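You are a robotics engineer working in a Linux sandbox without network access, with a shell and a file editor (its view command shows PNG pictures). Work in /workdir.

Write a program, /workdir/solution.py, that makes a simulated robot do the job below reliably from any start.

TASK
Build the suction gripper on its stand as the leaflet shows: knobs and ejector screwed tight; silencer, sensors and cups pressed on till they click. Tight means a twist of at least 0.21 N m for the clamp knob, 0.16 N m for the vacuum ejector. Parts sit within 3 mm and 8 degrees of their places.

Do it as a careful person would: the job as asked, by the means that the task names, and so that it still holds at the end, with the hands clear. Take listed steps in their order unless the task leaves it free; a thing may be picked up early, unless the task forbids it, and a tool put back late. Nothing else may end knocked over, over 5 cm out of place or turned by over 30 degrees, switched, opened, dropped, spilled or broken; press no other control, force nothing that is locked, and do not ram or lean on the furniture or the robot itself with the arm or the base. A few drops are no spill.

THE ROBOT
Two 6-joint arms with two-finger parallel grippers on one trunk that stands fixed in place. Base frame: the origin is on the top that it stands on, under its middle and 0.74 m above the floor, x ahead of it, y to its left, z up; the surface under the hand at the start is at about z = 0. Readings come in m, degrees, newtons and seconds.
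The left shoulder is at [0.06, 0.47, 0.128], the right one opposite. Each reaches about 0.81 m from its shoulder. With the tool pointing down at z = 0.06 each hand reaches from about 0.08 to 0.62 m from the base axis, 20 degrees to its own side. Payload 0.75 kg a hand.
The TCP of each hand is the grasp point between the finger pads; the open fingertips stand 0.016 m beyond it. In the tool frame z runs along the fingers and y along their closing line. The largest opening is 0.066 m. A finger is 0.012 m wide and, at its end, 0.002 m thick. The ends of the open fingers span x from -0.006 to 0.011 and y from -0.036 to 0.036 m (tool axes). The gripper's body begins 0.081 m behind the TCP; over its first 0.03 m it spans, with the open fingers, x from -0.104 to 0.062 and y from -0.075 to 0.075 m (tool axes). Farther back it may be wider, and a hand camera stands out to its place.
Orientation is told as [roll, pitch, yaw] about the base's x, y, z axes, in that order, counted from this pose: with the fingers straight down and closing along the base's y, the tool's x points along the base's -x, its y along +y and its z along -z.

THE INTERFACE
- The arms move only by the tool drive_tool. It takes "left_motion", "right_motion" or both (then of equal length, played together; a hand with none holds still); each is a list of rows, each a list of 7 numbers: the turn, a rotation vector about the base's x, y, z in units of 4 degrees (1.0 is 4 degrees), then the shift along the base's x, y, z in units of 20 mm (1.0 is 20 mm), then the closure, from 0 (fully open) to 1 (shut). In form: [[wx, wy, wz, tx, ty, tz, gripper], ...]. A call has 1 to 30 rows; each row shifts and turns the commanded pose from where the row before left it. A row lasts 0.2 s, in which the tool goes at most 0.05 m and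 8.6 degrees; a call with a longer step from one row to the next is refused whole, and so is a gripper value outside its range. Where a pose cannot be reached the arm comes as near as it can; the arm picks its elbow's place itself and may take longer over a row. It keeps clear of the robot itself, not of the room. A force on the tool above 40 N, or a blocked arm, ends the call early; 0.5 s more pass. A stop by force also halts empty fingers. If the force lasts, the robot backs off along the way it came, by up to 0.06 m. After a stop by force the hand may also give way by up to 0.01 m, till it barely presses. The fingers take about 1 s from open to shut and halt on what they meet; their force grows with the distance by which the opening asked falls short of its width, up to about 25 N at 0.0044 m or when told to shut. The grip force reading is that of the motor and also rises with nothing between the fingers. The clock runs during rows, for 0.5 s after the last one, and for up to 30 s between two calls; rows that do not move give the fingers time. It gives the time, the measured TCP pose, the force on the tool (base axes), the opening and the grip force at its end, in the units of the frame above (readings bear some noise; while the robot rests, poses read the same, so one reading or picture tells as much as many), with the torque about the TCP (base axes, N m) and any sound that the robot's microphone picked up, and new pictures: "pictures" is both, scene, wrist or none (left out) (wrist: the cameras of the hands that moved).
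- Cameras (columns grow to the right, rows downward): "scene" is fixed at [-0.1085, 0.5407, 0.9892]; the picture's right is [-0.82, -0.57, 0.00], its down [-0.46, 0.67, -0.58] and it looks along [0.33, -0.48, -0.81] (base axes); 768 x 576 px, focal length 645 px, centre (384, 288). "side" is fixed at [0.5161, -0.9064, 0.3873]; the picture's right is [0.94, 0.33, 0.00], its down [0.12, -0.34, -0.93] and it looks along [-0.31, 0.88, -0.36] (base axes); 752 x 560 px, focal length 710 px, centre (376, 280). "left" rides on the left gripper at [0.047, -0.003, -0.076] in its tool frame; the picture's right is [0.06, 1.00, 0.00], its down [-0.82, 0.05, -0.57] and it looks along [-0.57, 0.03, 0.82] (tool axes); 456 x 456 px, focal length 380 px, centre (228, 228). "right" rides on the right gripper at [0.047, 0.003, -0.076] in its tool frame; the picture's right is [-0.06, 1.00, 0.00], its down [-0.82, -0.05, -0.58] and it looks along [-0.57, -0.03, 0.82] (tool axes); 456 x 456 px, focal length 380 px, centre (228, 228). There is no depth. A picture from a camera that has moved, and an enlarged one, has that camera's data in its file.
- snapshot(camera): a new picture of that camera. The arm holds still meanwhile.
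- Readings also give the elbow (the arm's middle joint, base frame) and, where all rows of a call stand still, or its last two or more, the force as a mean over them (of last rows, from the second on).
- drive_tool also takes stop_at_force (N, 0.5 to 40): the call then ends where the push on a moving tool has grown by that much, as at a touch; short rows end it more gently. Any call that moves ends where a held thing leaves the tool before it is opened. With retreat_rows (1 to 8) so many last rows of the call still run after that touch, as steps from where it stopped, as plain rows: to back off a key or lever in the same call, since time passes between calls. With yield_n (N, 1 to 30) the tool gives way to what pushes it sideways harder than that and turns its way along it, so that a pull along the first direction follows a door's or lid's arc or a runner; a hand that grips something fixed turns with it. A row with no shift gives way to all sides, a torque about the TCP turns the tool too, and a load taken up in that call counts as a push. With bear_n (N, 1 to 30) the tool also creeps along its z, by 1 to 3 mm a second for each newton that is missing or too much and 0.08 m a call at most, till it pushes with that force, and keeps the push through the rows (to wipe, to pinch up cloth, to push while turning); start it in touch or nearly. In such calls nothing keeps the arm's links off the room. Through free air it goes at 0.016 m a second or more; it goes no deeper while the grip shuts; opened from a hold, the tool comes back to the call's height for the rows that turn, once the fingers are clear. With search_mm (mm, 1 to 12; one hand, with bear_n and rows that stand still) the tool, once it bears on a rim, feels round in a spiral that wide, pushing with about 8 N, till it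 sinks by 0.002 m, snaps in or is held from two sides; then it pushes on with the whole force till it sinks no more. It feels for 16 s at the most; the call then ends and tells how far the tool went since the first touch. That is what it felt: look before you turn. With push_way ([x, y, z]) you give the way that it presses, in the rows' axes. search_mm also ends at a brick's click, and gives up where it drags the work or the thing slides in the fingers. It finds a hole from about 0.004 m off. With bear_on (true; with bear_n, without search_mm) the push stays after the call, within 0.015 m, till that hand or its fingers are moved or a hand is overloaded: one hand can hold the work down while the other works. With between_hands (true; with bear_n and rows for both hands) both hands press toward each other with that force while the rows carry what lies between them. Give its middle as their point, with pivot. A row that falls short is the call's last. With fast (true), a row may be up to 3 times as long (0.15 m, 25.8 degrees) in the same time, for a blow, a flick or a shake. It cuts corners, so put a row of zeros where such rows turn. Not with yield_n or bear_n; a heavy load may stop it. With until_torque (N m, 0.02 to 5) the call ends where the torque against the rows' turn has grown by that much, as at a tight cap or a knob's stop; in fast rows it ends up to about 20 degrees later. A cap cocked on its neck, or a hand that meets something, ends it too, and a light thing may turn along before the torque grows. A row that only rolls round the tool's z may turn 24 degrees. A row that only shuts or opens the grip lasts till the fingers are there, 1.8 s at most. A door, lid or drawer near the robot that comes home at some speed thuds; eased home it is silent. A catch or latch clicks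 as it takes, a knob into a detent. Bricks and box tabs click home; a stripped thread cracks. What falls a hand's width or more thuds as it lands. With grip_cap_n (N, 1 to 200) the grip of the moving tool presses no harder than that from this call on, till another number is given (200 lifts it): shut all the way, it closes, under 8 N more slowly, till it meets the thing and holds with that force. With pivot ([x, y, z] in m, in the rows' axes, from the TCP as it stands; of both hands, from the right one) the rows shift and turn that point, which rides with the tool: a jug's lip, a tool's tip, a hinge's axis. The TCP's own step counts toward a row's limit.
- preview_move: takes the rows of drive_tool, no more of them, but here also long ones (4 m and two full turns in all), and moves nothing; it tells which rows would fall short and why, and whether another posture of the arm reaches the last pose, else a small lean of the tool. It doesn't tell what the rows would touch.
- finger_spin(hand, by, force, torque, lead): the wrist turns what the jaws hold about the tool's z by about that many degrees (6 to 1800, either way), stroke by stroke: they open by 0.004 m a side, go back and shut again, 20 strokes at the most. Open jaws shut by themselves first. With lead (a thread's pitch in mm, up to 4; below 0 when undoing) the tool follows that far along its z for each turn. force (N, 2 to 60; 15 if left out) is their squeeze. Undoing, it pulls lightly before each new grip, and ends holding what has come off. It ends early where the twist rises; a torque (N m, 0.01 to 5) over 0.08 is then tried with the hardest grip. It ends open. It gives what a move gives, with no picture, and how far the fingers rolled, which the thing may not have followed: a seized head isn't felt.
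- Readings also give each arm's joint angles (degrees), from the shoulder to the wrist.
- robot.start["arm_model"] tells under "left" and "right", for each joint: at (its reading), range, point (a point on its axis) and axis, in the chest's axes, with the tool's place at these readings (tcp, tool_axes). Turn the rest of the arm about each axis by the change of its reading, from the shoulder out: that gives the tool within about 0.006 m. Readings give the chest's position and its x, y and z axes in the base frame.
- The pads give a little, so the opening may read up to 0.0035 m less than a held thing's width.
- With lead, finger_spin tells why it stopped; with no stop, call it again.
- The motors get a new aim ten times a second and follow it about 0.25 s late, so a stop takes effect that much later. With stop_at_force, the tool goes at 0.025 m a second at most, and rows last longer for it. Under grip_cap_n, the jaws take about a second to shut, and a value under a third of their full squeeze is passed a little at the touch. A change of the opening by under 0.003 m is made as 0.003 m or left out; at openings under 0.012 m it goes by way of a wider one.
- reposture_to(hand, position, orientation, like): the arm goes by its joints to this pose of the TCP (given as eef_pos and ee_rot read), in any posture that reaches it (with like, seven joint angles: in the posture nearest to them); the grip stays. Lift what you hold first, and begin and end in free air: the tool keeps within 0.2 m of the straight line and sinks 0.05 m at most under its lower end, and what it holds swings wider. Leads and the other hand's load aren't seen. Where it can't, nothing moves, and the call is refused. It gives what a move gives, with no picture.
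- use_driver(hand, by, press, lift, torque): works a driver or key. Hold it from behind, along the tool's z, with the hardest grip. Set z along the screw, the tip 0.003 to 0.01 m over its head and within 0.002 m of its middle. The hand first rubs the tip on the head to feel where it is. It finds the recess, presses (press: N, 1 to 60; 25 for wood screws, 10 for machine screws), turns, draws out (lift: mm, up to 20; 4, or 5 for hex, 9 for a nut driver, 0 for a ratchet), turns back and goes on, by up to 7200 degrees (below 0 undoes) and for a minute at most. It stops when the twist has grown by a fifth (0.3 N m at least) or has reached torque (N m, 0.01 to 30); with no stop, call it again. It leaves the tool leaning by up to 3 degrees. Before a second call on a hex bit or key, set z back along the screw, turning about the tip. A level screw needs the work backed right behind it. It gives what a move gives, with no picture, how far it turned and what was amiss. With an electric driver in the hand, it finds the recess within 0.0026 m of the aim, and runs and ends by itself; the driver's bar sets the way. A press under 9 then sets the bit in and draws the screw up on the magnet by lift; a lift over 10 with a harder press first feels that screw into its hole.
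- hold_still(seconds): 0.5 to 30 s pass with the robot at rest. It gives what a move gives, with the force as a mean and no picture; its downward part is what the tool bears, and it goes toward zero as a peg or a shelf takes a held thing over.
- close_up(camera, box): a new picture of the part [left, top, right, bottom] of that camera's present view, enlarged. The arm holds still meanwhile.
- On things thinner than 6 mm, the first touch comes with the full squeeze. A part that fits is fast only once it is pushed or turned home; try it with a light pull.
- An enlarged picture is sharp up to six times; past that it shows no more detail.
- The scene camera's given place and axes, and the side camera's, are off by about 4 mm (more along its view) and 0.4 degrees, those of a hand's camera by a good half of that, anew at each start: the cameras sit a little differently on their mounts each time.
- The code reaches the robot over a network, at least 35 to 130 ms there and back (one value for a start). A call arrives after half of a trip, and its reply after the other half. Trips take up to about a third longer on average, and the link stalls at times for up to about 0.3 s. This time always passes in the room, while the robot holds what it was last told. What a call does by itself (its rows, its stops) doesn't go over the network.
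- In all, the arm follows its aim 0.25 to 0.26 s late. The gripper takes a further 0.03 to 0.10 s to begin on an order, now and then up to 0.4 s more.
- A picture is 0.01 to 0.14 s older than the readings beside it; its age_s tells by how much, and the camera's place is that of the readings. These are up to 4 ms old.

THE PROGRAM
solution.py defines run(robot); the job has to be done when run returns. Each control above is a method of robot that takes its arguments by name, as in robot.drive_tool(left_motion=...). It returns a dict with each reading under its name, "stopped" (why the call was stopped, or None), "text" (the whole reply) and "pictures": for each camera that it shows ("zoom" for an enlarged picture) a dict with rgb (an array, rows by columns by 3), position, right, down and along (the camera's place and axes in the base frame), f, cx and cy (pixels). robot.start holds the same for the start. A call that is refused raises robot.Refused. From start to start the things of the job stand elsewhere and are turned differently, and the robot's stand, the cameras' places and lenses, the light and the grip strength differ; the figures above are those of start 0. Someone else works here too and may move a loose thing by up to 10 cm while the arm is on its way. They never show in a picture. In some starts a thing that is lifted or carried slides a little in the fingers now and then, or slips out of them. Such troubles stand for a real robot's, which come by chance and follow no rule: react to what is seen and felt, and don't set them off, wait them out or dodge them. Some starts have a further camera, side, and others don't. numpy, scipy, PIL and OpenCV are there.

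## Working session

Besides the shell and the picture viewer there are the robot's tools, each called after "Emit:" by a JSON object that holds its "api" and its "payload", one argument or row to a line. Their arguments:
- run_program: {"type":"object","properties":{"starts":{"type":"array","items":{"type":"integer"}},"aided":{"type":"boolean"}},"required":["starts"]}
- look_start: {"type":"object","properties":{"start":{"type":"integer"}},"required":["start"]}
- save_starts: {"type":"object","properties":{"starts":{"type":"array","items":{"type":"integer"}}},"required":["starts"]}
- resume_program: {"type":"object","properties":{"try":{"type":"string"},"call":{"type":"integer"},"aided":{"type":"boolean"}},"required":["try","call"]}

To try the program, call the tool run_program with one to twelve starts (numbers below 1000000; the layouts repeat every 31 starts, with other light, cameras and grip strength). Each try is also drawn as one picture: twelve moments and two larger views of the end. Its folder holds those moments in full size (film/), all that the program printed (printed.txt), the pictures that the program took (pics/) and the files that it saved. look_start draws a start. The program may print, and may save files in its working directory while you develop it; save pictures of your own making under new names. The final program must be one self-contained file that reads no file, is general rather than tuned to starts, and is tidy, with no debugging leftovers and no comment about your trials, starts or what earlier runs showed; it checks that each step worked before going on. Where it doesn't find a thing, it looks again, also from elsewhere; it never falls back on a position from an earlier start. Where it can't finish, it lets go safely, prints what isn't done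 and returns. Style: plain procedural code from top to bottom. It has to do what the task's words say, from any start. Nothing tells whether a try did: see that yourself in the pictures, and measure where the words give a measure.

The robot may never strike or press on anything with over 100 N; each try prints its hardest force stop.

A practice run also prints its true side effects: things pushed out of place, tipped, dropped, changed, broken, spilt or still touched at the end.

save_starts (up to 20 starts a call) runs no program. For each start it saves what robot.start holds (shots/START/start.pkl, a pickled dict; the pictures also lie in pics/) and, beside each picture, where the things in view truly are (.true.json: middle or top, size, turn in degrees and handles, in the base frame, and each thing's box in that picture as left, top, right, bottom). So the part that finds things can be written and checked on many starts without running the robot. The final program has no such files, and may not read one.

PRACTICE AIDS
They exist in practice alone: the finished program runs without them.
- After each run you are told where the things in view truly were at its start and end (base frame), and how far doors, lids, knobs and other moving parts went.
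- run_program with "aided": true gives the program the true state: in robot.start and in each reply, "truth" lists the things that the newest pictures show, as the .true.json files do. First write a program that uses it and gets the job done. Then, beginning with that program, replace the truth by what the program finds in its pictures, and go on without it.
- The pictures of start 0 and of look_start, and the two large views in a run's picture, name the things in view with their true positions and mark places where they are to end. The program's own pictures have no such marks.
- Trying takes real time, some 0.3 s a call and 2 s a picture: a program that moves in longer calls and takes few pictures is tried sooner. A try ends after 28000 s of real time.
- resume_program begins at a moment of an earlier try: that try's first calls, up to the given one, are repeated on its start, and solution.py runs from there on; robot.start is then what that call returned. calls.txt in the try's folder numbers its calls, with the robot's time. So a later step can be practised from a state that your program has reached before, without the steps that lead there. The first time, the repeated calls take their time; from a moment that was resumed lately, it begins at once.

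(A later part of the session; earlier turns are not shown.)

View /workdir/tmp/a.png

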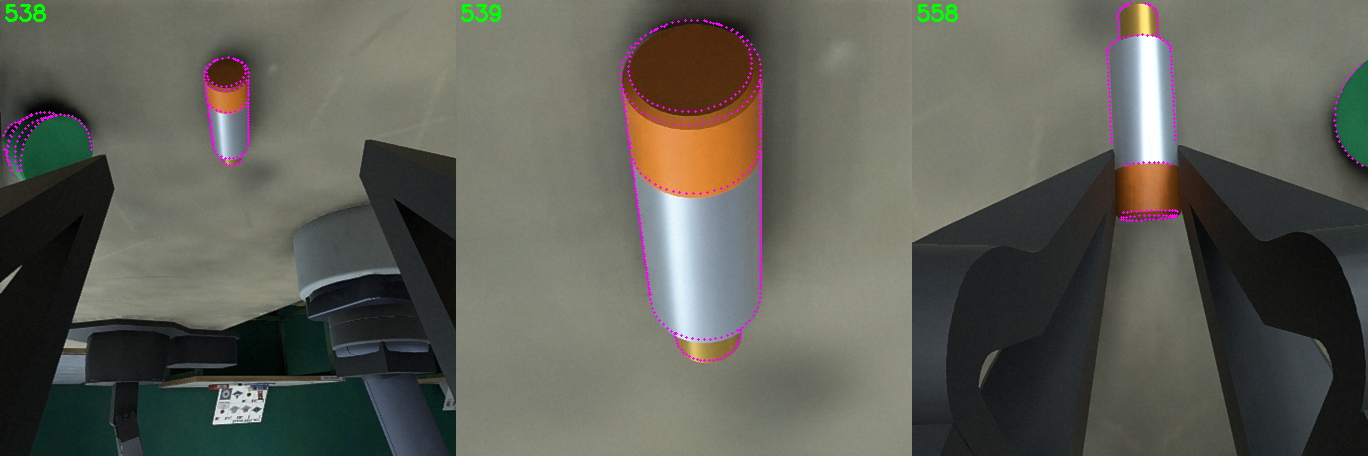

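```bash
cd /workdir; cat src/i_find.py; cat dev/full.py dev/planall.sh dev/plan1.py
```

```text
# ---------------------------------------------------------------- finding the parts

TABLE_TONE = np.array([0.53, 0.51, 0.44], np.float32)
PLAIN = ("white", "silver", "black")    # colours that other things have too
SURE = 0.55    # the merit from which on a part counts as found
BENCH_LOW, BENCH_HIGH = np.array([-0.12, -0.64]), np.array([0.66, 0.66])


def cover(view, things, colours=None, grow=0.0):
    """The pixels that some placed shapes fill, or their pieces of certain colours."""
    mask = np.zeros(view["free"].shape, np.uint8)
    for model, T in things:
        px, depth = project(view, apply(T, model["hulls"].reshape(-1, 3)))
        for corners, far, paint in zip(px.reshape(-1, 32, 2), depth.reshape(-1, 32), model["colour"]):
            if far.max() > 0.03 and (colours is None or paint in colours):
                hull = cv2.convexHull(np.clip(corners, -20000, 20000).round().astype(np.int32))
                cv2.fillConvexPoly(mask, hull, 1)
                cv2.polylines(mask, [hull], True, 1, 1 + 2 * int(min(grow * view["f"] / far.mean(), 50)))
    return mask > 0


def arm_shapes(view):
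    """Rough shapes of the arms, without the forearm and hand that carry the camera."""
    things = []
    for side, q in view["arms"].items():
        elbow, wrist = apply(S["base"][side], arm_points(q + S["offsets"][side]))
        links = [(SHOULDER[side], elbow, 55), (elbow, wrist, 50), (wrist, forward(side, q)[:3, 3], 110)]
        for a, b, radius in links[:1] if side == view.get("side") else links:
            R = turn(unit(np.cross(EZ, b - a)) * angle(EZ, b - a))
            things.append((shape(rod("robot", -30, np.linalg.norm(b - a) / MM + 30, radius)), pose(a, R)))
    return things


def survey_maps(view):
    """Add to a view where it shows the bench, how far that is, and which pixels have which part's colour."""
    if "paints" in view:
        return
    h, w = view["free"].shape
    v, u = np.mgrid[1.5:h:4, 1.5:w:4]
    ground = on_level(view, np.c_[u.ravel(), v.ravel()], 0.01)
    on_bench = ((ground[:, :2] > BENCH_LOW) & (ground[:, :2] < BENCH_HIGH)).all(1).reshape(u.shape)
    view["far"] = cv2.resize(np.minimum(project(view, ground)[1], 2).reshape(u.shape).astype(np.float32), (w, h))
    view["bench"] = (cv2.resize(on_bench.astype(np.uint8), (w, h)) > 0) & (view["free"] > 0) & ~cover(
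        view, furniture() + arm_shapes(view), grow=0.004)
    rgb = cv2.GaussianBlur(view["rgb"].astype(np.float32) / 255, (0, 0), 0.8)
    bare = (view["bench"] & ~cover(view, fixtures(), grow=0.02))[::4, ::4]
    camera = view.get("side", "scene")
    if bare.mean() > 0.2 and view["far"][::4, ::4][bare].mean() * w / view["f"] > 0.2:
        S["balance"][camera] = TABLE_TONE / np.median(rgb[::4, ::4][bare], axis=0)
    rgb *= S["balance"].get(camera, np.ones(3, np.float32))
    hue, sat, val = cv2.split(cv2.cvtColor(rgb, cv2.COLOR_RGB2HSV))
    cool = rgb[..., 2] / (rgb[..., 0] + 1e-3)
    view["paints"] = {
        "green": (hue > 110) & (hue < 175) & (sat > 0.35) & (val > 0.08),
        "blue": (hue > 195) & (hue < 230) & (sat > 0.42) & (val > 0.15),
        "red": ((hue < 14) | (hue > 345)) & (sat > 0.45) & (val > 0.12),
        "orange": (hue >= 14) & (hue < 34) & (sat > 0.62) & (val > 0.2),
        "yellow": (hue > 39) & (hue < 64) & (sat > 0.55) & (val > 0.12),
        "brass": (hue > 27) & (hue < 58) & (sat > 0.48),
        "white": (val > 0.52) & (sat < 0.2) & (cool > 0.91) & (cool < 1.06),
        "silver": (rgb.min(2) > 0.53) & (sat < 0.2) & (cool > 1.0) & ((cool < 1.13) | (val > 0.75)),
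        "black": (val < 0.36) & ((sat < 0.3) | (val < 0.12)) | (val < 0.46) & (sat < 0.12) & (cool > 0.98)}


def in_the_way(views, model, T, but=()):
    """The shapes that may hide some of a placed shape."""
    things = fixtures() + [placed_shape(p) for p in S["parts"] if all(p is not b for b in but)]
    centres = np.array([apply(place, other["middle"]) for other, place in things])
    room_for = np.array([other["radius"] for other, _ in things]) + model["radius"]
    near = np.zeros(len(things), bool)
    for view in views:
        eye, way = view["T"][:3, 3], apply(T, model["middle"]) - view["T"][:3, 3]
        along = np.clip((centres - eye) @ way / (way @ way), 0, 1)
        near |= np.linalg.norm(centres - eye - along[:, None] * way, axis=1) < room_for
    return [thing for thing, close in zip(things, near) if close]


def unhidden(view, P, others):
    """Which points a view shows, with some placed shapes in the way."""
    seen = in_sight(view, project(view, P)[0])
    for other, place in others:
        back = inv(place)
        seen[seen] = ~hidden(other, apply(back, view["T"][:3, 3]), apply(back, P[seen]))
    return seen


def showing(view, kind, T, others, colour=None):
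    """What share of a part's coloured faces a view should show, and what share of that has their colour."""
    colour = colour or KINDS[kind]["colour"]
    every = KINDS[kind]["spots"][colour]
    P = apply(T, every[~hidden(KINDS[kind]["bulk"], apply(inv(T), view["T"][:3, 3]), every)] * [0.78, 0.78, 1])
    px = project(view, P)[0]
    seen = unhidden(view, P, others)
    u, v = px[seen].round().astype(int).T
    seen[seen] = view["bench"][v, u]
    if not seen.any():
        return 0.0, 0.0
    u, v = px[seen].round().astype(int).T
    return seen.sum() / max(len(P), 0.3 * len(every) if kind == "sensor" or colour == "brass" else 16), view["paints"][colour][v, u].mean()


def standing_out(view, kind, T):
    """What share of the pixels just round a part has another colour."""
    body = [(KINDS[kind]["bulk"], T)]
    rim = cover(view, body, grow=0.007) & ~cover(view, body, grow=0.003) & (view["free"] > 0)
    return 1 - view["paints"][KINDS[kind]["colour"]][rim].mean() if rim.any() else 0.0


def lying_belief(kind, T, shift=5.0, lean=1.0):
    """How a part that lies on something may differ from a pose: it can shift and turn, but hardly rise."""
    return belief(apply(T, KINDS[kind]["model"]["middle"]), (shift, shift, 0.8 * lean), (lean, lean, 12))


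def guesses(view, kind, blob):
    """Poses at which a part could give a patch of its colour."""
    K = KINDS[kind]
    v, u = np.nonzero(blob)
    px = u.mean(), v.mean()
    if K["spins"]:
        flat = on_level(view, np.c_[u, v][::3], 0.016)
        way = np.linalg.svd(flat - flat.mean(0), full_matrices=False)[2][0]
        along = (flat - flat.mean(0)) @ way
        half = abs(K["skin"]).max()
        shifts = {round(s / 0.01) * 0.01 for s in (along.min() + half, along.max() - half)}
        return [resting(kind, flat.mean(0) + s * way, np.arctan2(way[1], way[0]) + K["spins"][0] + d * DEG, 0)
                for s in shifts for d in (-10, -5, 0, 5, 10)]
    out = []
    for tilt in K["rests"]:
        level = abs(np.sin(tilt)) < 0.1
        for yaw in np.arange(0, 60, 15 if kind == "knob" else 60) if level else np.arange(0, 360, 20):
            T = resting(kind, on_level(view, px, 0.02)[0], yaw * DEG, tilt)
            for _ in range(2):
                spot = apply(T, K["spots"][K["colour"]].mean(0))
                T = resting(kind, apply(T, K["model"]["middle"]) + on_level(view, px, spot[2])[0] - spot, yaw * DEG, tilt)
            out.append(T)
    return out


def judge(view, kind, T, others, lean=1.0):
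    """Fit a part to a view. Gives a part, with a merit (0 to 1) for how well the picture bears it out."""
    model = KINDS[kind]["model"]
    T, agree, count, _ = fit([view], model, T, lying_belief(kind, T, lean=lean), others)
    share, colour = showing(view, kind, T, others)
    plain = KINDS[kind]["colour"] in PLAIN
    colour = min(1.0, (3.5 if plain else 2) * colour)
    colour *= np.clip((standing_out(view, kind, T) - 0.3) / (0.3 if kind == "knob" else 0.6), 0, 1)
    if kind in ("ejector", "sensor", "knob"):
        shown, brass = showing(view, kind, T, others, "brass")
        colour *= 1 - 0.5 * np.clip(4 * shown - 1, 0, 1) * max(0.0, 1 - 3 * brass)
    merit = (1.3 * agree - 0.2 if plain else 0.3 + 0.7 * agree) * colour * min(1.0, 1.5 * share) * min(1.0, count / 24)
    return {"kind": kind, "T": T, "merit": merit, "evidence": (agree - 0.3) * count * colour,
            "grain": np.linalg.norm(T[:3, 3] - view["T"][:3, 3]) / view["f"] / max(share, 0.1),
            "seated": False, "fast": False}


def identify(view, kind, poses, but=(), tries=3):
    """The best fit from among some guesses."""
    model = KINDS[kind]["model"]
    others = in_the_way([view], model, poses[0], but)
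    slid = []
    for guess in poses:
        radius = (0.011 if kind == "knob" else 0.006) * view["f"] / np.linalg.norm(guess[:3, 3] - view["T"][:3, 3])
        for score, T in slide(view, model, guess, radius):
            centre = apply(T, model["middle"])
            level = on_level(view, project(view, centre)[0], apply(guess, model["middle"])[2])[0]
            slid.append((score, round(tilt_of(T), 1), shifted(T, level - centre)))
    slid.sort(key=lambda s: -s[0])
    firsts = {tilt: k for k, (_, tilt, _) in reversed(list(enumerate(slid)))}
    chosen = [T for k, (score, _, T) in enumerate(slid) if k < tries or (k in firsts.values() and score > 0.6 * slid[0][0])]
    return max((judge(view, kind, T, others) for T in chosen), key=lambda p: p["evidence"], default=None)


def identify_anew(view, part, tries=3):
    """The best fit round a known part's place, whichever way it may lie."""
    kind = part["kind"]
    blob = view["paints"][KINDS[kind]["colour"]] & view["bench"] & cover(view, [placed_shape(part)], grow=0.009)
    return identify(view, kind, [part["T"]] + (guesses(view, kind, blob) if blob.sum() > 30 else []), [part], tries)


def orient(view, part):
    """Settle which end of the silencer has the hole: by the end that faces the camera, else as it was seen before."""
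    T, model = part["T"], KINDS["silencer"]["model"]
    eye = apply(inv(T), view["T"][:3, 3])
    end = 0.024 * EZ * (eye[2] > 0)
    inner, outer = (apply(T, CIRCLE * radius + end) for radius in (0.002, 0.0062))
    plain = abs(unit(eye - end)[2]) > 0.58 and np.linalg.norm(eye) < 0.0009 * view["f"] and part["merit"] > SURE
    if plain and unhidden(view, outer, in_the_way([view], model, T, [part])).all():
        inner, outer = (view["tone"][(*project(view, P)[0].round().astype(int).T[::-1], 0)] for P in (inner, outer))
        dark = np.percentile(inner, 25) < 0.72 * np.median(outer)
        part["hole"] = T[:3, 2] * (-1 if dark == (eye[2] < 0) else 1)
    along = part.get("hole", np.zeros(3)) @ T[:3, 2]
    if along > 0.7:
        part["T"] = T @ pose(0.024 * EZ, rot_y(np.pi))
    elif along > -0.7:
        part.pop("hole", None)


def loose(kind=None):
    return [p for p in others_than() if not p["seated"] and kind in (None, p["kind"])]


def forget(part):
    S["parts"] = [p for p in S["parts"] if p is not part]


def lose(part):
    """Forget a part that is not where it was thought to be, and mark the bench round there for a new look."""
    forget(part)
    far = np.linalg.norm((CELLS - middle(part))[:, :2], axis=1)
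    S["unseen"] = np.maximum(S["unseen"], S["open_cells"] * 6 * np.exp(-(far / 0.11) ** 2))


def overlap(a, b):
    hulls = KINDS[b["kind"]]["bulk"]["hulls"]
    inside = (0.5 * (hulls + hulls.mean(1, keepdims=True))).reshape(-1, 3)
    return distance(solids([placed_shape(a)]), apply(b["T"], inside)) < -0.001


def review(view):
    """Improve the loose parts' poses by a closer view, and drop those that are no longer there."""
    for part in loose():
        kind, grain = part["kind"], np.linalg.norm(middle(part) - view["T"][:3, 3]) / view["f"]
        others = in_the_way([view], KINDS[kind]["model"], part["T"], [part])
        share, colour = showing(view, kind, part["T"], others)
        if share < 0.6 or grain > 0.0013 or grain / share > 0.8 * part["grain"] and colour > 0.4 and part["merit"] > 0.68:
            continue
        again = identify(view, kind, [part["T"]], [part])
        if not again or again["merit"] < 0.68:
            again = identify_anew(view, part)
        merit = again["merit"] if again else 0
        if merit > max(0.45, (0.8 if grain / share < part["grain"] else 1.1) * part["merit"]):
            part.update(again)
        elif part["merit"] < SURE and merit < 0.3:
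            forget(part)
        elif merit < 0.1 or merit < 0.3 and grain / share < part["grain"]:
            lose(part)


def detect(view):
    """Bring the list of parts up to date with a view."""
    survey_maps(view)
    review(view)
    for kind in ("cross arm", "cup", "ejector", "sensor", "spring", "spine", "silencer", "knob"):
        K = KINDS[kind]
        most = K["count"] + (K["colour"] not in PLAIN)    # a part that was moved is known twice for a while
        known = cover(view, [placed_shape(p) for p in S["parts"]], grow=0.003)
        known |= cover(view, fixtures(), (K["colour"], "steel", "white"), 0.003)
        mask = (view["paints"][K["colour"]] & view["bench"] & ~known & (view["far"] < 0.0014 * view["f"]))
        mask = cv2.morphologyEx(mask.astype(np.uint8), cv2.MORPH_CLOSE, np.ones((3, 3), np.uint8))
        for _ in range(K["count"] + 3):
            if sum(p["kind"] == kind and p["merit"] > SURE + 0.1 for p in S["parts"]) >= most:
                break
            thick = cv2.distanceTransform(mask, cv2.DIST_L2, 3) * view["far"] / view["f"]
            v, u = np.unravel_index(thick.argmax(), thick.shape)
            if thick[v, u] < 0.2 * K["width"]:
                break
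            labels = cv2.connectedComponents(mask)[1]
            blob = np.zeros_like(mask)
            cv2.circle(blob, (int(u), int(v)), int(K["model"]["radius"] * 1.2 * view["f"] / view["far"][v, u]), 1, -1)
            blob = (labels == labels[v, u]) & ((blob > 0) | bool(K["spins"]))
            part = identify(view, kind, guesses(view, kind, blob))
            mask[blob] = 0
            if part and part["merit"] > 0.4:
                rivals = [p for p in S["parts"] if overlap(p, part) or overlap(part, p)]
                if all(any(p is q for q in loose()) and p["merit"] < part["merit"] for p in rivals):
                    for rival in rivals:
                        forget(rival)
                    S["parts"].append(part)
                    mask[cover(view, [placed_shape(part)], grow=0.003)] = 0
    for part in loose("silencer"):
        orient(view, part)
ONLY=None
def run(robot):
  try:
    begin(robot)
    first_look()
    for p in S['parts']: note('part',p['kind'],middle(p)*1000,tilt_of(p['T'])/DEG,p['merit'])
    go(ONLY or range(len(STEPS)))
  except Exception: note(_tb.format_exc()); checkpoint()
#!/bin/bash
cd /workdir
(timeout 570 python3 dev/plan1.py $(seq 0 2 30) > tmp/p0.txt 2>&1 &  timeout 570 python3 dev/plan1.py $(seq 1 2 30) > tmp/p1.txt 2>&1; wait)
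cat tmp/p0.txt tmp/p1.txt | sort -n | python3 -c "
import sys,re
for l in sys.stdin:
    print(l[:26].split(' clear')[0], [w for w in re.findall(r'[a-z-]+: ?(?:\S+>\S+ )*(?:FAIL[^:]*|(?:END|SPARE)\S+)',l)], 'max cost',max(map(float,re.findall(r'\((\d+\.\d)\)',l)),default=0))
"
from det1 import *
import sys,re
STANDS=pickle.load(open('tmp/stands.pkl','rb')) if os.path.exists('tmp/stands.pkl') else {}
def fixtures_by_truth(k,start):
    best=None
    for cam in ('scene','side'):
        if cam not in start['pictures']: continue
        p=start['pictures'][cam]; T=camera_pose(p); th=json.load(open('shots/%d/pics/000_%s.true.json'%(k,cam)))['things']; th=[t for t in th if t.get('box') and 'arm' not in t['name'] and 'spine' not in t['name']]
        P=np.array([t['centre'] for t in th]); U=np.array([[(t['box'][0]+t['box'][2])/2-.5,(t['box'][1]+t['box'][3])/2-.5] for t in th]); v=view_of(p,T)
        from scipy.optimize import least_squares
        r=least_squares(lambda x:np.r_[(project(dict(v,T=nudged(T,T[:3,3],x)),P)[0]-U).ravel(),x[:3]/.005,x[3:]/.007],np.zeros(6),loss='soft_l1',x_scale=.005); v['T']=nudged(T,T[:3,3],r.x)
        for c in ((.29,.0),(.29,.08)):
            f=level_search(v,STAND,c,100)
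            if best is None or f[1]>best[1]: best=f
    find_fixtures(); T=best[0]; print(k,'stand',(T[:2,3]*1000).round(),'was',(S['x'][:2]*1000).round(),round(best[1],2),file=sys.stderr)
    S['x'][:3]=T[0,3],T[1,3],rotvec(T)[2]
def setup(k):
    start=pickle.load(open('shots/%d/start.pkl'%k,'rb'))
    class R: pass
    r=R(); r.start=start; r.snapshot=lambda camera:dict(pictures=start['pictures'],stopped=None)
    S.clear(); begin(r); S['built']={}
    if k not in STANDS:
        fixtures_by_truth(k,start); STANDS[k]=(S['x'].copy(),S['leaflet']); pickle.dump(STANDS,open('tmp/stands.pkl','wb'))
    S['x'],S['leaflet']=STANDS[k]; S.update(calibrated(S['x']))
    S['at']={s:tool_pose(SHOULDER[s]+[0.27,0,0.14]) for s in SIDES}
    for t in truth_of(k):
        kind=NAMES[t['name']]; tilt=t['tilt']*DEG if t['tilt']>10 else 0
        yaw=(t['yaw']+(180 if t['tilt']>10 else 0)+(0 if kind!='spring' else 90))*DEG
        if kind=='cross arm' and t['size'][0]<t['size'][1] or kind=='spine' and t['size'][0]>t['size'][1]: yaw=(t['yaw']+90)*DEG
        S['parts'].append(dict(kind=kind,T=resting(kind,np.array(t['centre']),yaw,tilt),merit=1,seated=False))
    rng=np.random.default_rng(k)
    while True:
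        p=np.r_[rng.uniform(.08,.5),rng.uniform(-.48,.1),0]; T=resting('silencer',p,rng.uniform(0,6.3),np.pi/2)
        if distance(room(),apply(T,KINDS['silencer']['skin'])+[0,0,.006])>.005 and distance(solids([placed_shape(q) for q in S['parts']]),apply(T,KINDS['silencer']['skin']))>.015: break
    S['parts'].append(dict(kind='silencer',T=T,merit=1,seated=False))
def show(p): return '%s%+d/%d%s(%.1f)'%(('END' if p['hold'][3] else 'SPARE' if p['hold'] in KINDS[p['part']['kind']]['spare'] else '')+p['side'][0],round(p['hold'][0]/DEG),p['hold'][2]*1000,'>%d,%d,t%d'%(*(p['spot'][:2,3]*100),tilt_of(p['spot'])/DEG) if 'spot' in p else '',p['cost'])
if __name__=='__main__':
  for k in map(int,sys.argv[1:]):
    setup(k); t0=time.time(); out=[]; n=0
    for q in loose():
        if hemmed_in(q):
            p=plan_to_clear(q); out.append('clear-%s:%s'%(q['kind'][:3],show(p) if p else 'FAIL%s'%(((middle(q)-S['stand'][:3,3])*1000).astype(int).tolist(),int(tilt_of(q['T'])/DEG)).__repr__())); n+=1
            if p: q['T']=p['spot']
    for step in range(len(STEPS)):
        out.append(STEPS[step][0][:3]+':')
        for _ in range(4):
            p=plan_for(step)
            if not p: out.append('FAIL%s'%[((middle(q)*1000).astype(int).tolist(),int(tilt_of(q['T'])/DEG)) for q in loose(STEPS[step][0])]); S['built'][step]=dict(kind=STEPS[step][0],T=seat_pose(step),seated=True); S['parts'].append(S['built'][step]); break
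            out.append(show(p)); n+=1
            if 'spot' in p: p['part']['T']=p['spot']
            else: p['part'].update(T=seat_pose(step),seated=True); S['built'][step]=p['part']; break
    print(k,(S['stand'][:2,3]*1000).astype(int),'%d moves %.0fs'%(n,time.time()-t0),' '.join(out),flush=True)
```

```bash
cd /workdir && wc -l src/*.py dev/hook.py && cat src/f_room.py src/g_move.py
```

```text
   127 src/a_kin.py
   108 src/b_shape.py
   161 src/c_fit.py
    51 src/d_models.py
   102 src/e_parts.py
   102 src/f_room.py
   277 src/g_move.py
   242 src/h_look.py
   272 src/i_find.py
    89 src/j_survey.py
   279 src/k_plan.py
   198 src/l_pick.py
   285 src/m_seat.py
   125 src/n_main.py
    46 dev/hook.py
  2464 total

# ---------------------------------------------------------------- clearances

PARKED = {"left": np.array([0.33, 0.51, 0.27]), "right": np.array([0.33, -0.51, 0.27])}
# The robot keeps its hands out of these zones round its arms' feet and its trunk.
KEEP_OUT = shape([i for s in PAIR for i in rod("robot", -60, 85, 112, 60, 470 * s)]
                 + rod("robot", -60, 110, 76) + rod("robot", 110, 800, 55, -8, 0))


def other_side(side):
    return "left" if side == "right" else "right"


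def fixtures():
    return [(STAND, S["stand"]), (TRAY, S["tray"])]


def furniture():
    return [(TRUNK, pose())] + [(model, S["leaflet"] @ T) for model, T in LEAFLET_BULK]


def placed_shape(part):
    return KINDS[part["kind"]]["bulk"], part["T"]


def solids(things):
    """All cones and boxes of some placed shapes: centres, axes, half sizes, roundness and reach."""
    centres, axes, halves, rounds = [], [], [], []
    for model, T in things:
        for rows, is_round in ((model["cone"], True), (model["box"], False)):
            half = rows[:, 4:].max(1, initial=0)[:, None] * [1, 1] if is_round else rows[:, 4:]
            centres.append(apply(T, np.c_[rows[:, :2], rows[:, 2:4].mean(1)]))
            halves.append(np.c_[half, (rows[:, 3] - rows[:, 2]) / 2])
            axes += [T[:3, :3]] * len(rows)
            rounds += [is_round] * len(rows)
    centres, axes, halves = np.vstack(centres), np.array(axes), np.vstack(halves)
    return centres, axes, halves, np.array(rounds), np.einsum("mij,mj->mi", abs(axes), halves)


OWN_ZONES = solids([(KEEP_OUT, pose())])


def others_than(*but):
    """The parts that are not in a hand, except the given ones."""
    return [p for p in S["parts"] if all(p is not b for b in (*but, *S["held"].values()))]


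def room(*but, more=()):
    """Everything that a hand has to keep off, except the given parts."""
    return solids(fixtures() + furniture() + [placed_shape(p) for p in [*others_than(*but), *more]])


def distance(space, P, radius=0.0, far=0.03):
    """The least gap between balls round the points P and the solids of a room."""
    centres, axes, halves, rounds, reach = space
    pad = far + np.max(radius)
    near = ((centres + reach > P.min(0) - pad) & (centres - reach < P.max(0) + pad)).all(1)
    if not near.any():
        return far
    local = abs((P[None] - centres[near, None]) @ axes[near])
    out = local - halves[near, None]
    rings = rounds[near]
    out[rings, :, 0] = np.hypot(local[rings, :, 0], local[rings, :, 1]) - halves[near][rings, :1]
    out[rings, :, 1] = -1
    gaps = np.sqrt((np.maximum(out, 0) ** 2).sum(2)) + np.minimum(out.max(2), 0)
    return min(far, float((gaps - radius).min()))


def finger_points(width):
    one = FINGER + [0, width / 2, 0]
    return np.vstack([one, one * [1, -1, 1]])


def finger_gap(space, T, width):
    return distance(space, apply(T, finger_points(width)))


def body_gap(space, side, T, q):
    """The least gap of the hand's body and the forearm to the room, the table, the upper arm and the other hand."""
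    elbow, wrist = apply(S["base"][side], arm_points(q))
    palm, radius = apply(T, PALM[:, :3]), PALM[:, 3]
    forearm = wrist + np.linspace(0.15, 1, 7)[:, None] * (elbow - wrist)
    upper = SHOULDER[side] + np.linspace(0.15, 0.7, 6)[:, None] * (elbow - SHOULDER[side])
    other = PARKED[other_side(side)] + 0.11 * EZ
    return min(distance(space, palm, radius), distance(space, forearm, 0.035), (palm[:, 2] - radius).min(),
               (np.linalg.norm(palm[:, None] - upper, axis=2) - radius[:, None]).min() - 0.03,
               (np.linalg.norm(palm - other, axis=1) - radius).min() - 0.13)


def own_gap(T, width):
    """How far the hand stays outside the robot's own zones."""
    return min(finger_gap(OWN_ZONES, T, width), distance(OWN_ZONES, apply(T, PALM[:, :3]), PALM[:, 3]))


def reach(side, T, spare=3 * DEG):
    """Joint angles for a true tool pose, if the arm gets there with room to spare."""
    q = inverse(side, T)
    if q is None or q[2] < 29 * DEG or q[4] < 18 * DEG:
        return None
    read = q - S["offsets"][side]
    return q if (read > Q_LOW + spare).all() and (read < Q_HIGH - spare).all() else None


# ---------------------------------------------------------------- moving the arms

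OPEN = 0.066
SLACK = np.array([0.12, 0.68, 0.33, 0.08, 0.14, 0.16]) * DEG    # how far each joint trails its command, by friction
STIFFNESS = np.array([43, 265, 227, 10.4, 37, 10.4])    # of each joint, in N m a radian


def call(name, **arguments):
    try:
        reply = getattr(S["robot"], name)(**arguments)
    except S["robot"].Refused as refusal:
        raise RuntimeError("the robot refused: %s" % refusal)
    S["snaps"] += "snap" in str(reply.get("heard"))
    if "left_eef_pos" in reply:
        S["reply"] = reply
        for side in SIDES:
            q = read_angles(side, read_pose(reply, side))
            S["q"][side] = S["q"][side] if q is None else q
        update_hands()
    return reply


def update_hands():
    S["at"] = {side: forward(side, S["q"][side] + S["offsets"][side]) for side in SIDES}
    for side, part in S["held"].items():
        if part:
            part["T"] = S["at"][side] @ part["in_hand"]


def opening(side):
    return S["reply"][side + "_grip_width"]


def row(A, B, side):
    return [float(v) for v in (*rotvec(B[:3, :3] @ A[:3, :3].T) / (4 * DEG), *(B[:3, 3] - A[:3, 3]) / 0.02,
                               S["closure"][side])]


def rows_to(A, B, side):
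    n = int(max(np.linalg.norm(B[:3, 3] - A[:3, 3]) / 0.049, np.linalg.norm(rotvec(B @ inv(A))) / (8.5 * DEG))) + 1
    return [row(between(A, B, i / n), between(A, B, (i + 1) / n), side) for i in range(n)]


def command(q, lead):
    """The pose to ask for, so that the soft joints come to rest at these readings."""
    T = arm_pose(q)
    swung = rot_z(q[0]) @ rot_y(q[1] + q[2])
    droop = [np.cross(axis, T[:3, 2])[2] for axis in (swung[:, 1], swung[:, 2], swung @ rot_z(q[3])[:, 1])]
    fore = np.sin(q[1] + q[2])
    sag = [0, 0.4 * droop[0] - 1.22 * np.sin(q[1] + CRANK) - 0.36 * fore, -0.39 * fore, 0.43 * droop[1],
           0.38 * droop[2], 0]
    return arm_pose(q + np.array(sag) * DEG + SLACK * lead)


def drive(side, rows, **options):
    """Play rows on one arm. Raises an error if the hand loses what it holds."""
    reply = call("drive_tool", **{side + "_motion": rows}, **options)
    if not reply["stopped"] and "out of reach" in reply["text"]:
        reply["stopped"] = "out of reach"
    if reply["stopped"]:
        S["lead"][side], S["aim"][side] = np.zeros(6), S["q"][side]
    part = S["held"][side]
    if part and S["closure"][side] == 1 and opening(side) < 0.4 * span(part["kind"], part["in_hand"]):
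        S["held"][side] = None
        lose(part)
        raise RuntimeError("the %s slipped out of the hand" % part["kind"])
    return reply


def follow(side, path, rest=0, **options):
    """Drive along true joint angles, leading each joint by what its friction takes."""
    begin = S["q"][side]
    scatter = 0.3 * np.clip(S["aim"][side] - begin, -0.3 * DEG, 0.3 * DEG)
    lead = S["lead"][side].copy()
    rows, before, aim = [], begin, command(begin + scatter, lead)
    for q in path:
        q = q - S["offsets"][side]
        lead = np.clip(lead + (q - before) / (0.25 * DEG + 0.3 * SLACK), -1, 1)
        ahead = command(q, lead)
        rows += rows_to(aim, ahead, side)
        before, aim = q, ahead
    rows += [row(aim, aim, side)] * rest
    S["aim"][side] = before
    pictures = options.pop("pictures", None)
    while rows:
        now, rows = (rows, []) if len(rows) <= 30 else (rows[:26], rows[26:])
        wanted = {"pictures": pictures} if pictures and not rows else {}
        reply = drive(side, now, **options, **wanted)
        if reply["stopped"]:
            raise RuntimeError("the %s arm was stopped: %s" % (side, reply["stopped"]))
    stuck = abs(S["q"][side] - begin) < 0.08 * DEG
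    S["lead"][side] = np.where(stuck, np.clip(lead + (before - S["q"][side]) / SLACK, -1, 1), lead)
    return reply


def eased(n):
    s = np.arange(1, n + 1) / n
    return 0.6 * s + 0.2 * (1 - np.cos(np.pi * s))


def swing(side, q0, q1):
    """An even path in joint space."""
    samples = [forward(side, q0 + s * (q1 - q0)) for s in np.linspace(0, 1, 5)]
    n = max(max(np.linalg.norm(b[:3, 3] - a[:3, 3]) / 0.036, np.linalg.norm(rotvec(b @ inv(a))) / (6.5 * DEG))
            for a, b in zip(samples, samples[1:]))
    return [q0 + s * (q1 - q0) for s in eased(int(4 * n) + 1)]


def line(side, A, B, pace=0.02):
    """Joint angles along a straight line."""
    n = int(max(np.linalg.norm(B[:3, 3] - A[:3, 3]) / pace, np.linalg.norm(rotvec(B @ inv(A))) / (5 * DEG))) + 1
    path = [inverse(side, between(A, B, s)) for s in (0, *eased(n))]
    if any(q is None for q in path) or abs(np.diff(path, axis=0)).max() > 0.6:
        raise RuntimeError("a straight move is out of reach")
    return path[1:]


def straight(side, T, pace=0.02, **options):
    return follow(side, line(side, S["at"][side], T, pace), **options)


def way_up(side, height):
    """A path that raises the hand: straight up, or by the shoulder where the arm cannot do that."""
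    goal, q = shifted(S["at"][side], height * EZ), S["q"][side] + S["offsets"][side]
    if reach(side, goal, 0) is not None and reach(side, S["at"][side], 0) is not None:
        return line(side, S["at"][side], goal, 0.012)
    return swing(side, q, q - [0, height / 0.5, 0, 0, 0, 0])


def miss(side, T, point=(0.004, 0, 0.016)):
    return apply(T, point) - apply(S["at"][side], point)


def settle(side, T, within=0.5 * MM, point=(0.004, 0, 0.016), tries=4):
    """Correct the hand's pose in small steps till a point of it is in place."""
    for _ in range(tries):
        if np.linalg.norm(miss(side, T, point)) < within and np.linalg.norm(rotvec(T @ inv(S["at"][side]))) < 0.7 * DEG:
            return
        straight(side, T, 0.004)


def arm_gap(space, side, q, width, floor=0.0):
    """The least gap of an arm and what it holds to the room and to a level over the table."""
    T, held = forward(side, q), S["held"][side]
    gap = min(body_gap(space, side, T, q), finger_gap(space, T, width), T[2, 3] - 0.016 - floor, own_gap(T, width) + 0.012)
    if held:
        points = apply(T @ held["in_hand"], KINDS[held["kind"]]["skin"])
        gap = min(gap, distance(space, points), points[:, 2].min() - floor, distance(OWN_ZONES, points) + 0.012)
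    return gap


def is_clear(space, side, path, width, ends, margin):
    """Whether a path keeps a margin to everything, which may shrink towards its ends: (place, gap there).
    Away from them the hand also has to pass over parts that nobody has seen."""
    for q in path:
        p = forward(side, q)[:3, 3]
        floor = min(0.042, *(np.linalg.norm((p - end)[:2]) for end, _ in ends))
        wanted = min(margin, *(gap - 0.25 * abs(gap) - 0.001 + 0.1 * np.linalg.norm(p - end) for end, gap in ends))
        if arm_gap(space, side, q, width, floor) < wanted:
            return False
    return True


def raised(side, q, height, most=0.57):
    """The same wrist angles with the wrist at least so high, drawn in as far as that needs."""
    T = forward(side, q)
    out = (T[:3, 3] - HAND * T[:3, 2] - SHOULDER[side])
    rise = max(height - T[2, 3], 0)
    radius = np.hypot(*out[:2])
    inward = radius - np.clip(radius, 0.22, min(most, np.sqrt(max(0.585 ** 2 - (out[2] + rise) ** 2, 0.05))))
    up = inverse(side, shifted(T, rise * EZ - inward * unit(out * [1, 1, 0])))
    if up is None:
        return q
    up[3:] = np.where(abs(up[3:] - q[3:]) > 1, q[3:], up[3:])
    return np.clip(up, Q_LOW + S["offsets"][side] + 2 * DEG, Q_HIGH + S["offsets"][side] - 2 * DEG)


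def route(side, goal, space):
    """The lowest way through free air to some joint angles."""
    here = S["q"][side] + S["offsets"][side]
    width = max(opening(side), OPEN * (1 - S["closure"][side]))
    ends = [(forward(side, q)[:3, 3], arm_gap(space, side, q, width)) for q in (here, goal)]
    ways = [[]]
    for most in (0.57, 0.45, 0.33):
        for height in (0.11, 0.15, 0.19, 0.24):
            a, b = raised(side, here, height, most), raised(side, goal, height, most)
            ways += [[a], [b], [a, b], [a, np.r_[a[:3], b[3:]], b], [a, np.r_[b[:3], a[3:]], b]]
    for margin in (0.018, 0.009, 0.004) if ends[1][1] > 0 else ():
        for vias in ways:
            stops = [here] + vias + [goal]
            path = [q for a, b in zip(stops, stops[1:]) if abs(a - b).max() > 1e-6 for q in swing(side, a, b)] or [goal]
            if is_clear(space, side, path, width, ends, margin):
                return path
    raise RuntimeError("there is no clear way for the %s arm" % side)


def travel(side, T, **options):
    park(other_side(side))
    S["busy"], goal = side, inverse(side, T)
    if goal is None:
        raise RuntimeError("a place is out of the %s arm's reach" % side)
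    return follow(side, route(side, goal, room()), **options)


def set_opening(side, width):
    S["closure"][side] = float(np.clip(1 - width / OPEN, 0, 1))


def grip(side, width, **options):
    set_opening(side, width)
    return drive(side, [row(pose(), pose(), side)], **options)


def roll(side, by, step=23 * DEG, **options):
    """Turn the hand about its own axis. Gives the angle turned and whether the turn was stopped."""
    begin, n = S["q"][side][5], int(abs(by) / step) + 1
    one = row(pose(), pose(R=turn(command(S["q"][side], S["lead"][side])[:3, 2] * by / n)), side)
    stopped = drive(side, [one] * n, **options)["stopped"]
    S["aim"][side] = S["q"][side]
    return S["q"][side][5] - begin, bool(stopped)


def bearing(side):
    """How hard the hand pushes down, the joints' friction included."""
    return S["reply"].get(side + "_mean force", S["reply"][side + "_force"])[2]


def twist(side):
    """How hard the hand twists about its own axis."""
    return -np.array(S["reply"][side + "_wrist_torque"]) @ arm_pose(S["q"][side])[:3, 2]


def feel_round(side, way):
    """Bear lightly along a true direction and feel round in a small spiral till the held part sinks."""
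    q = inverse(side, shifted(S["at"][side], 0.004 * way))
    if q is not None:
        told_way = unit(arm_pose(q - S["offsets"][side])[:3, 3] - arm_pose(S["q"][side])[:3, 3])
        drive(side, [row(pose(), pose(), side)] * 2, bear_n=6, search_mm=3, push_way=told_way.tolist())
        S["lead"][side], S["aim"][side] = np.zeros(6), S["q"][side]


def press(side, point, way, forces):
    """Press a point of the hand ever harder along a true direction till something snaps, then ease off.
    Each joint is led by what its share of the force bends it, so the push stays straight."""
    q, snaps, begin = S["q"][side], S["snaps"], apply(S["at"][side], point)
    levers = np.array([apply(forward(side, q + S["offsets"][side] + 1e-6 * e), point) - begin for e in np.eye(6)]) / 1e-6
    slack = arm_angles(command(q, np.zeros(6)))
    asked = command(S["aim"][side], S["lead"][side])
    for force in (*forces, 0):
        if force and (S["snaps"] > snaps or bearing(side) > 35 or np.linalg.norm(apply(S["at"][side], point) - begin) > 0.008):
            continue
        ahead = arm_pose(slack + levers @ way * force / STIFFNESS)
        rows = [row(between(asked, ahead, i / 3), between(asked, ahead, (i + 1) / 3), side) for i in range(3)]
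        stopped = drive(side, rows + [row(ahead, ahead, side)] * 3)["stopped"]
        note('press', force, np.array(S["reply"].get(side + "_mean force", [0])), (apply(S["at"][side], point) - begin) * 1000, S["snaps"] - snaps)
        if stopped:
            return
        asked = ahead
    S["lead"][side], S["aim"][side] = np.zeros(6), q


def tool_pose(p, yaw=0.0, tilt=0.0):
    """Fingers down, then leant so that the camera's side comes down, then turned about the vertical."""
    return pose(p, rot_z(yaw) @ rot_y(-tilt) @ DOWN)


def backed(T, far):
    return shifted(T, -far * T[:3, 2])


def park(side):
    T = tool_pose(PARKED[side])
    if np.linalg.norm(S["at"][side][:3, 3] - T[:3, 3]) > 0.04:
        S["busy"] = side
        follow(side, route(side, inverse(side, T), room()))
```

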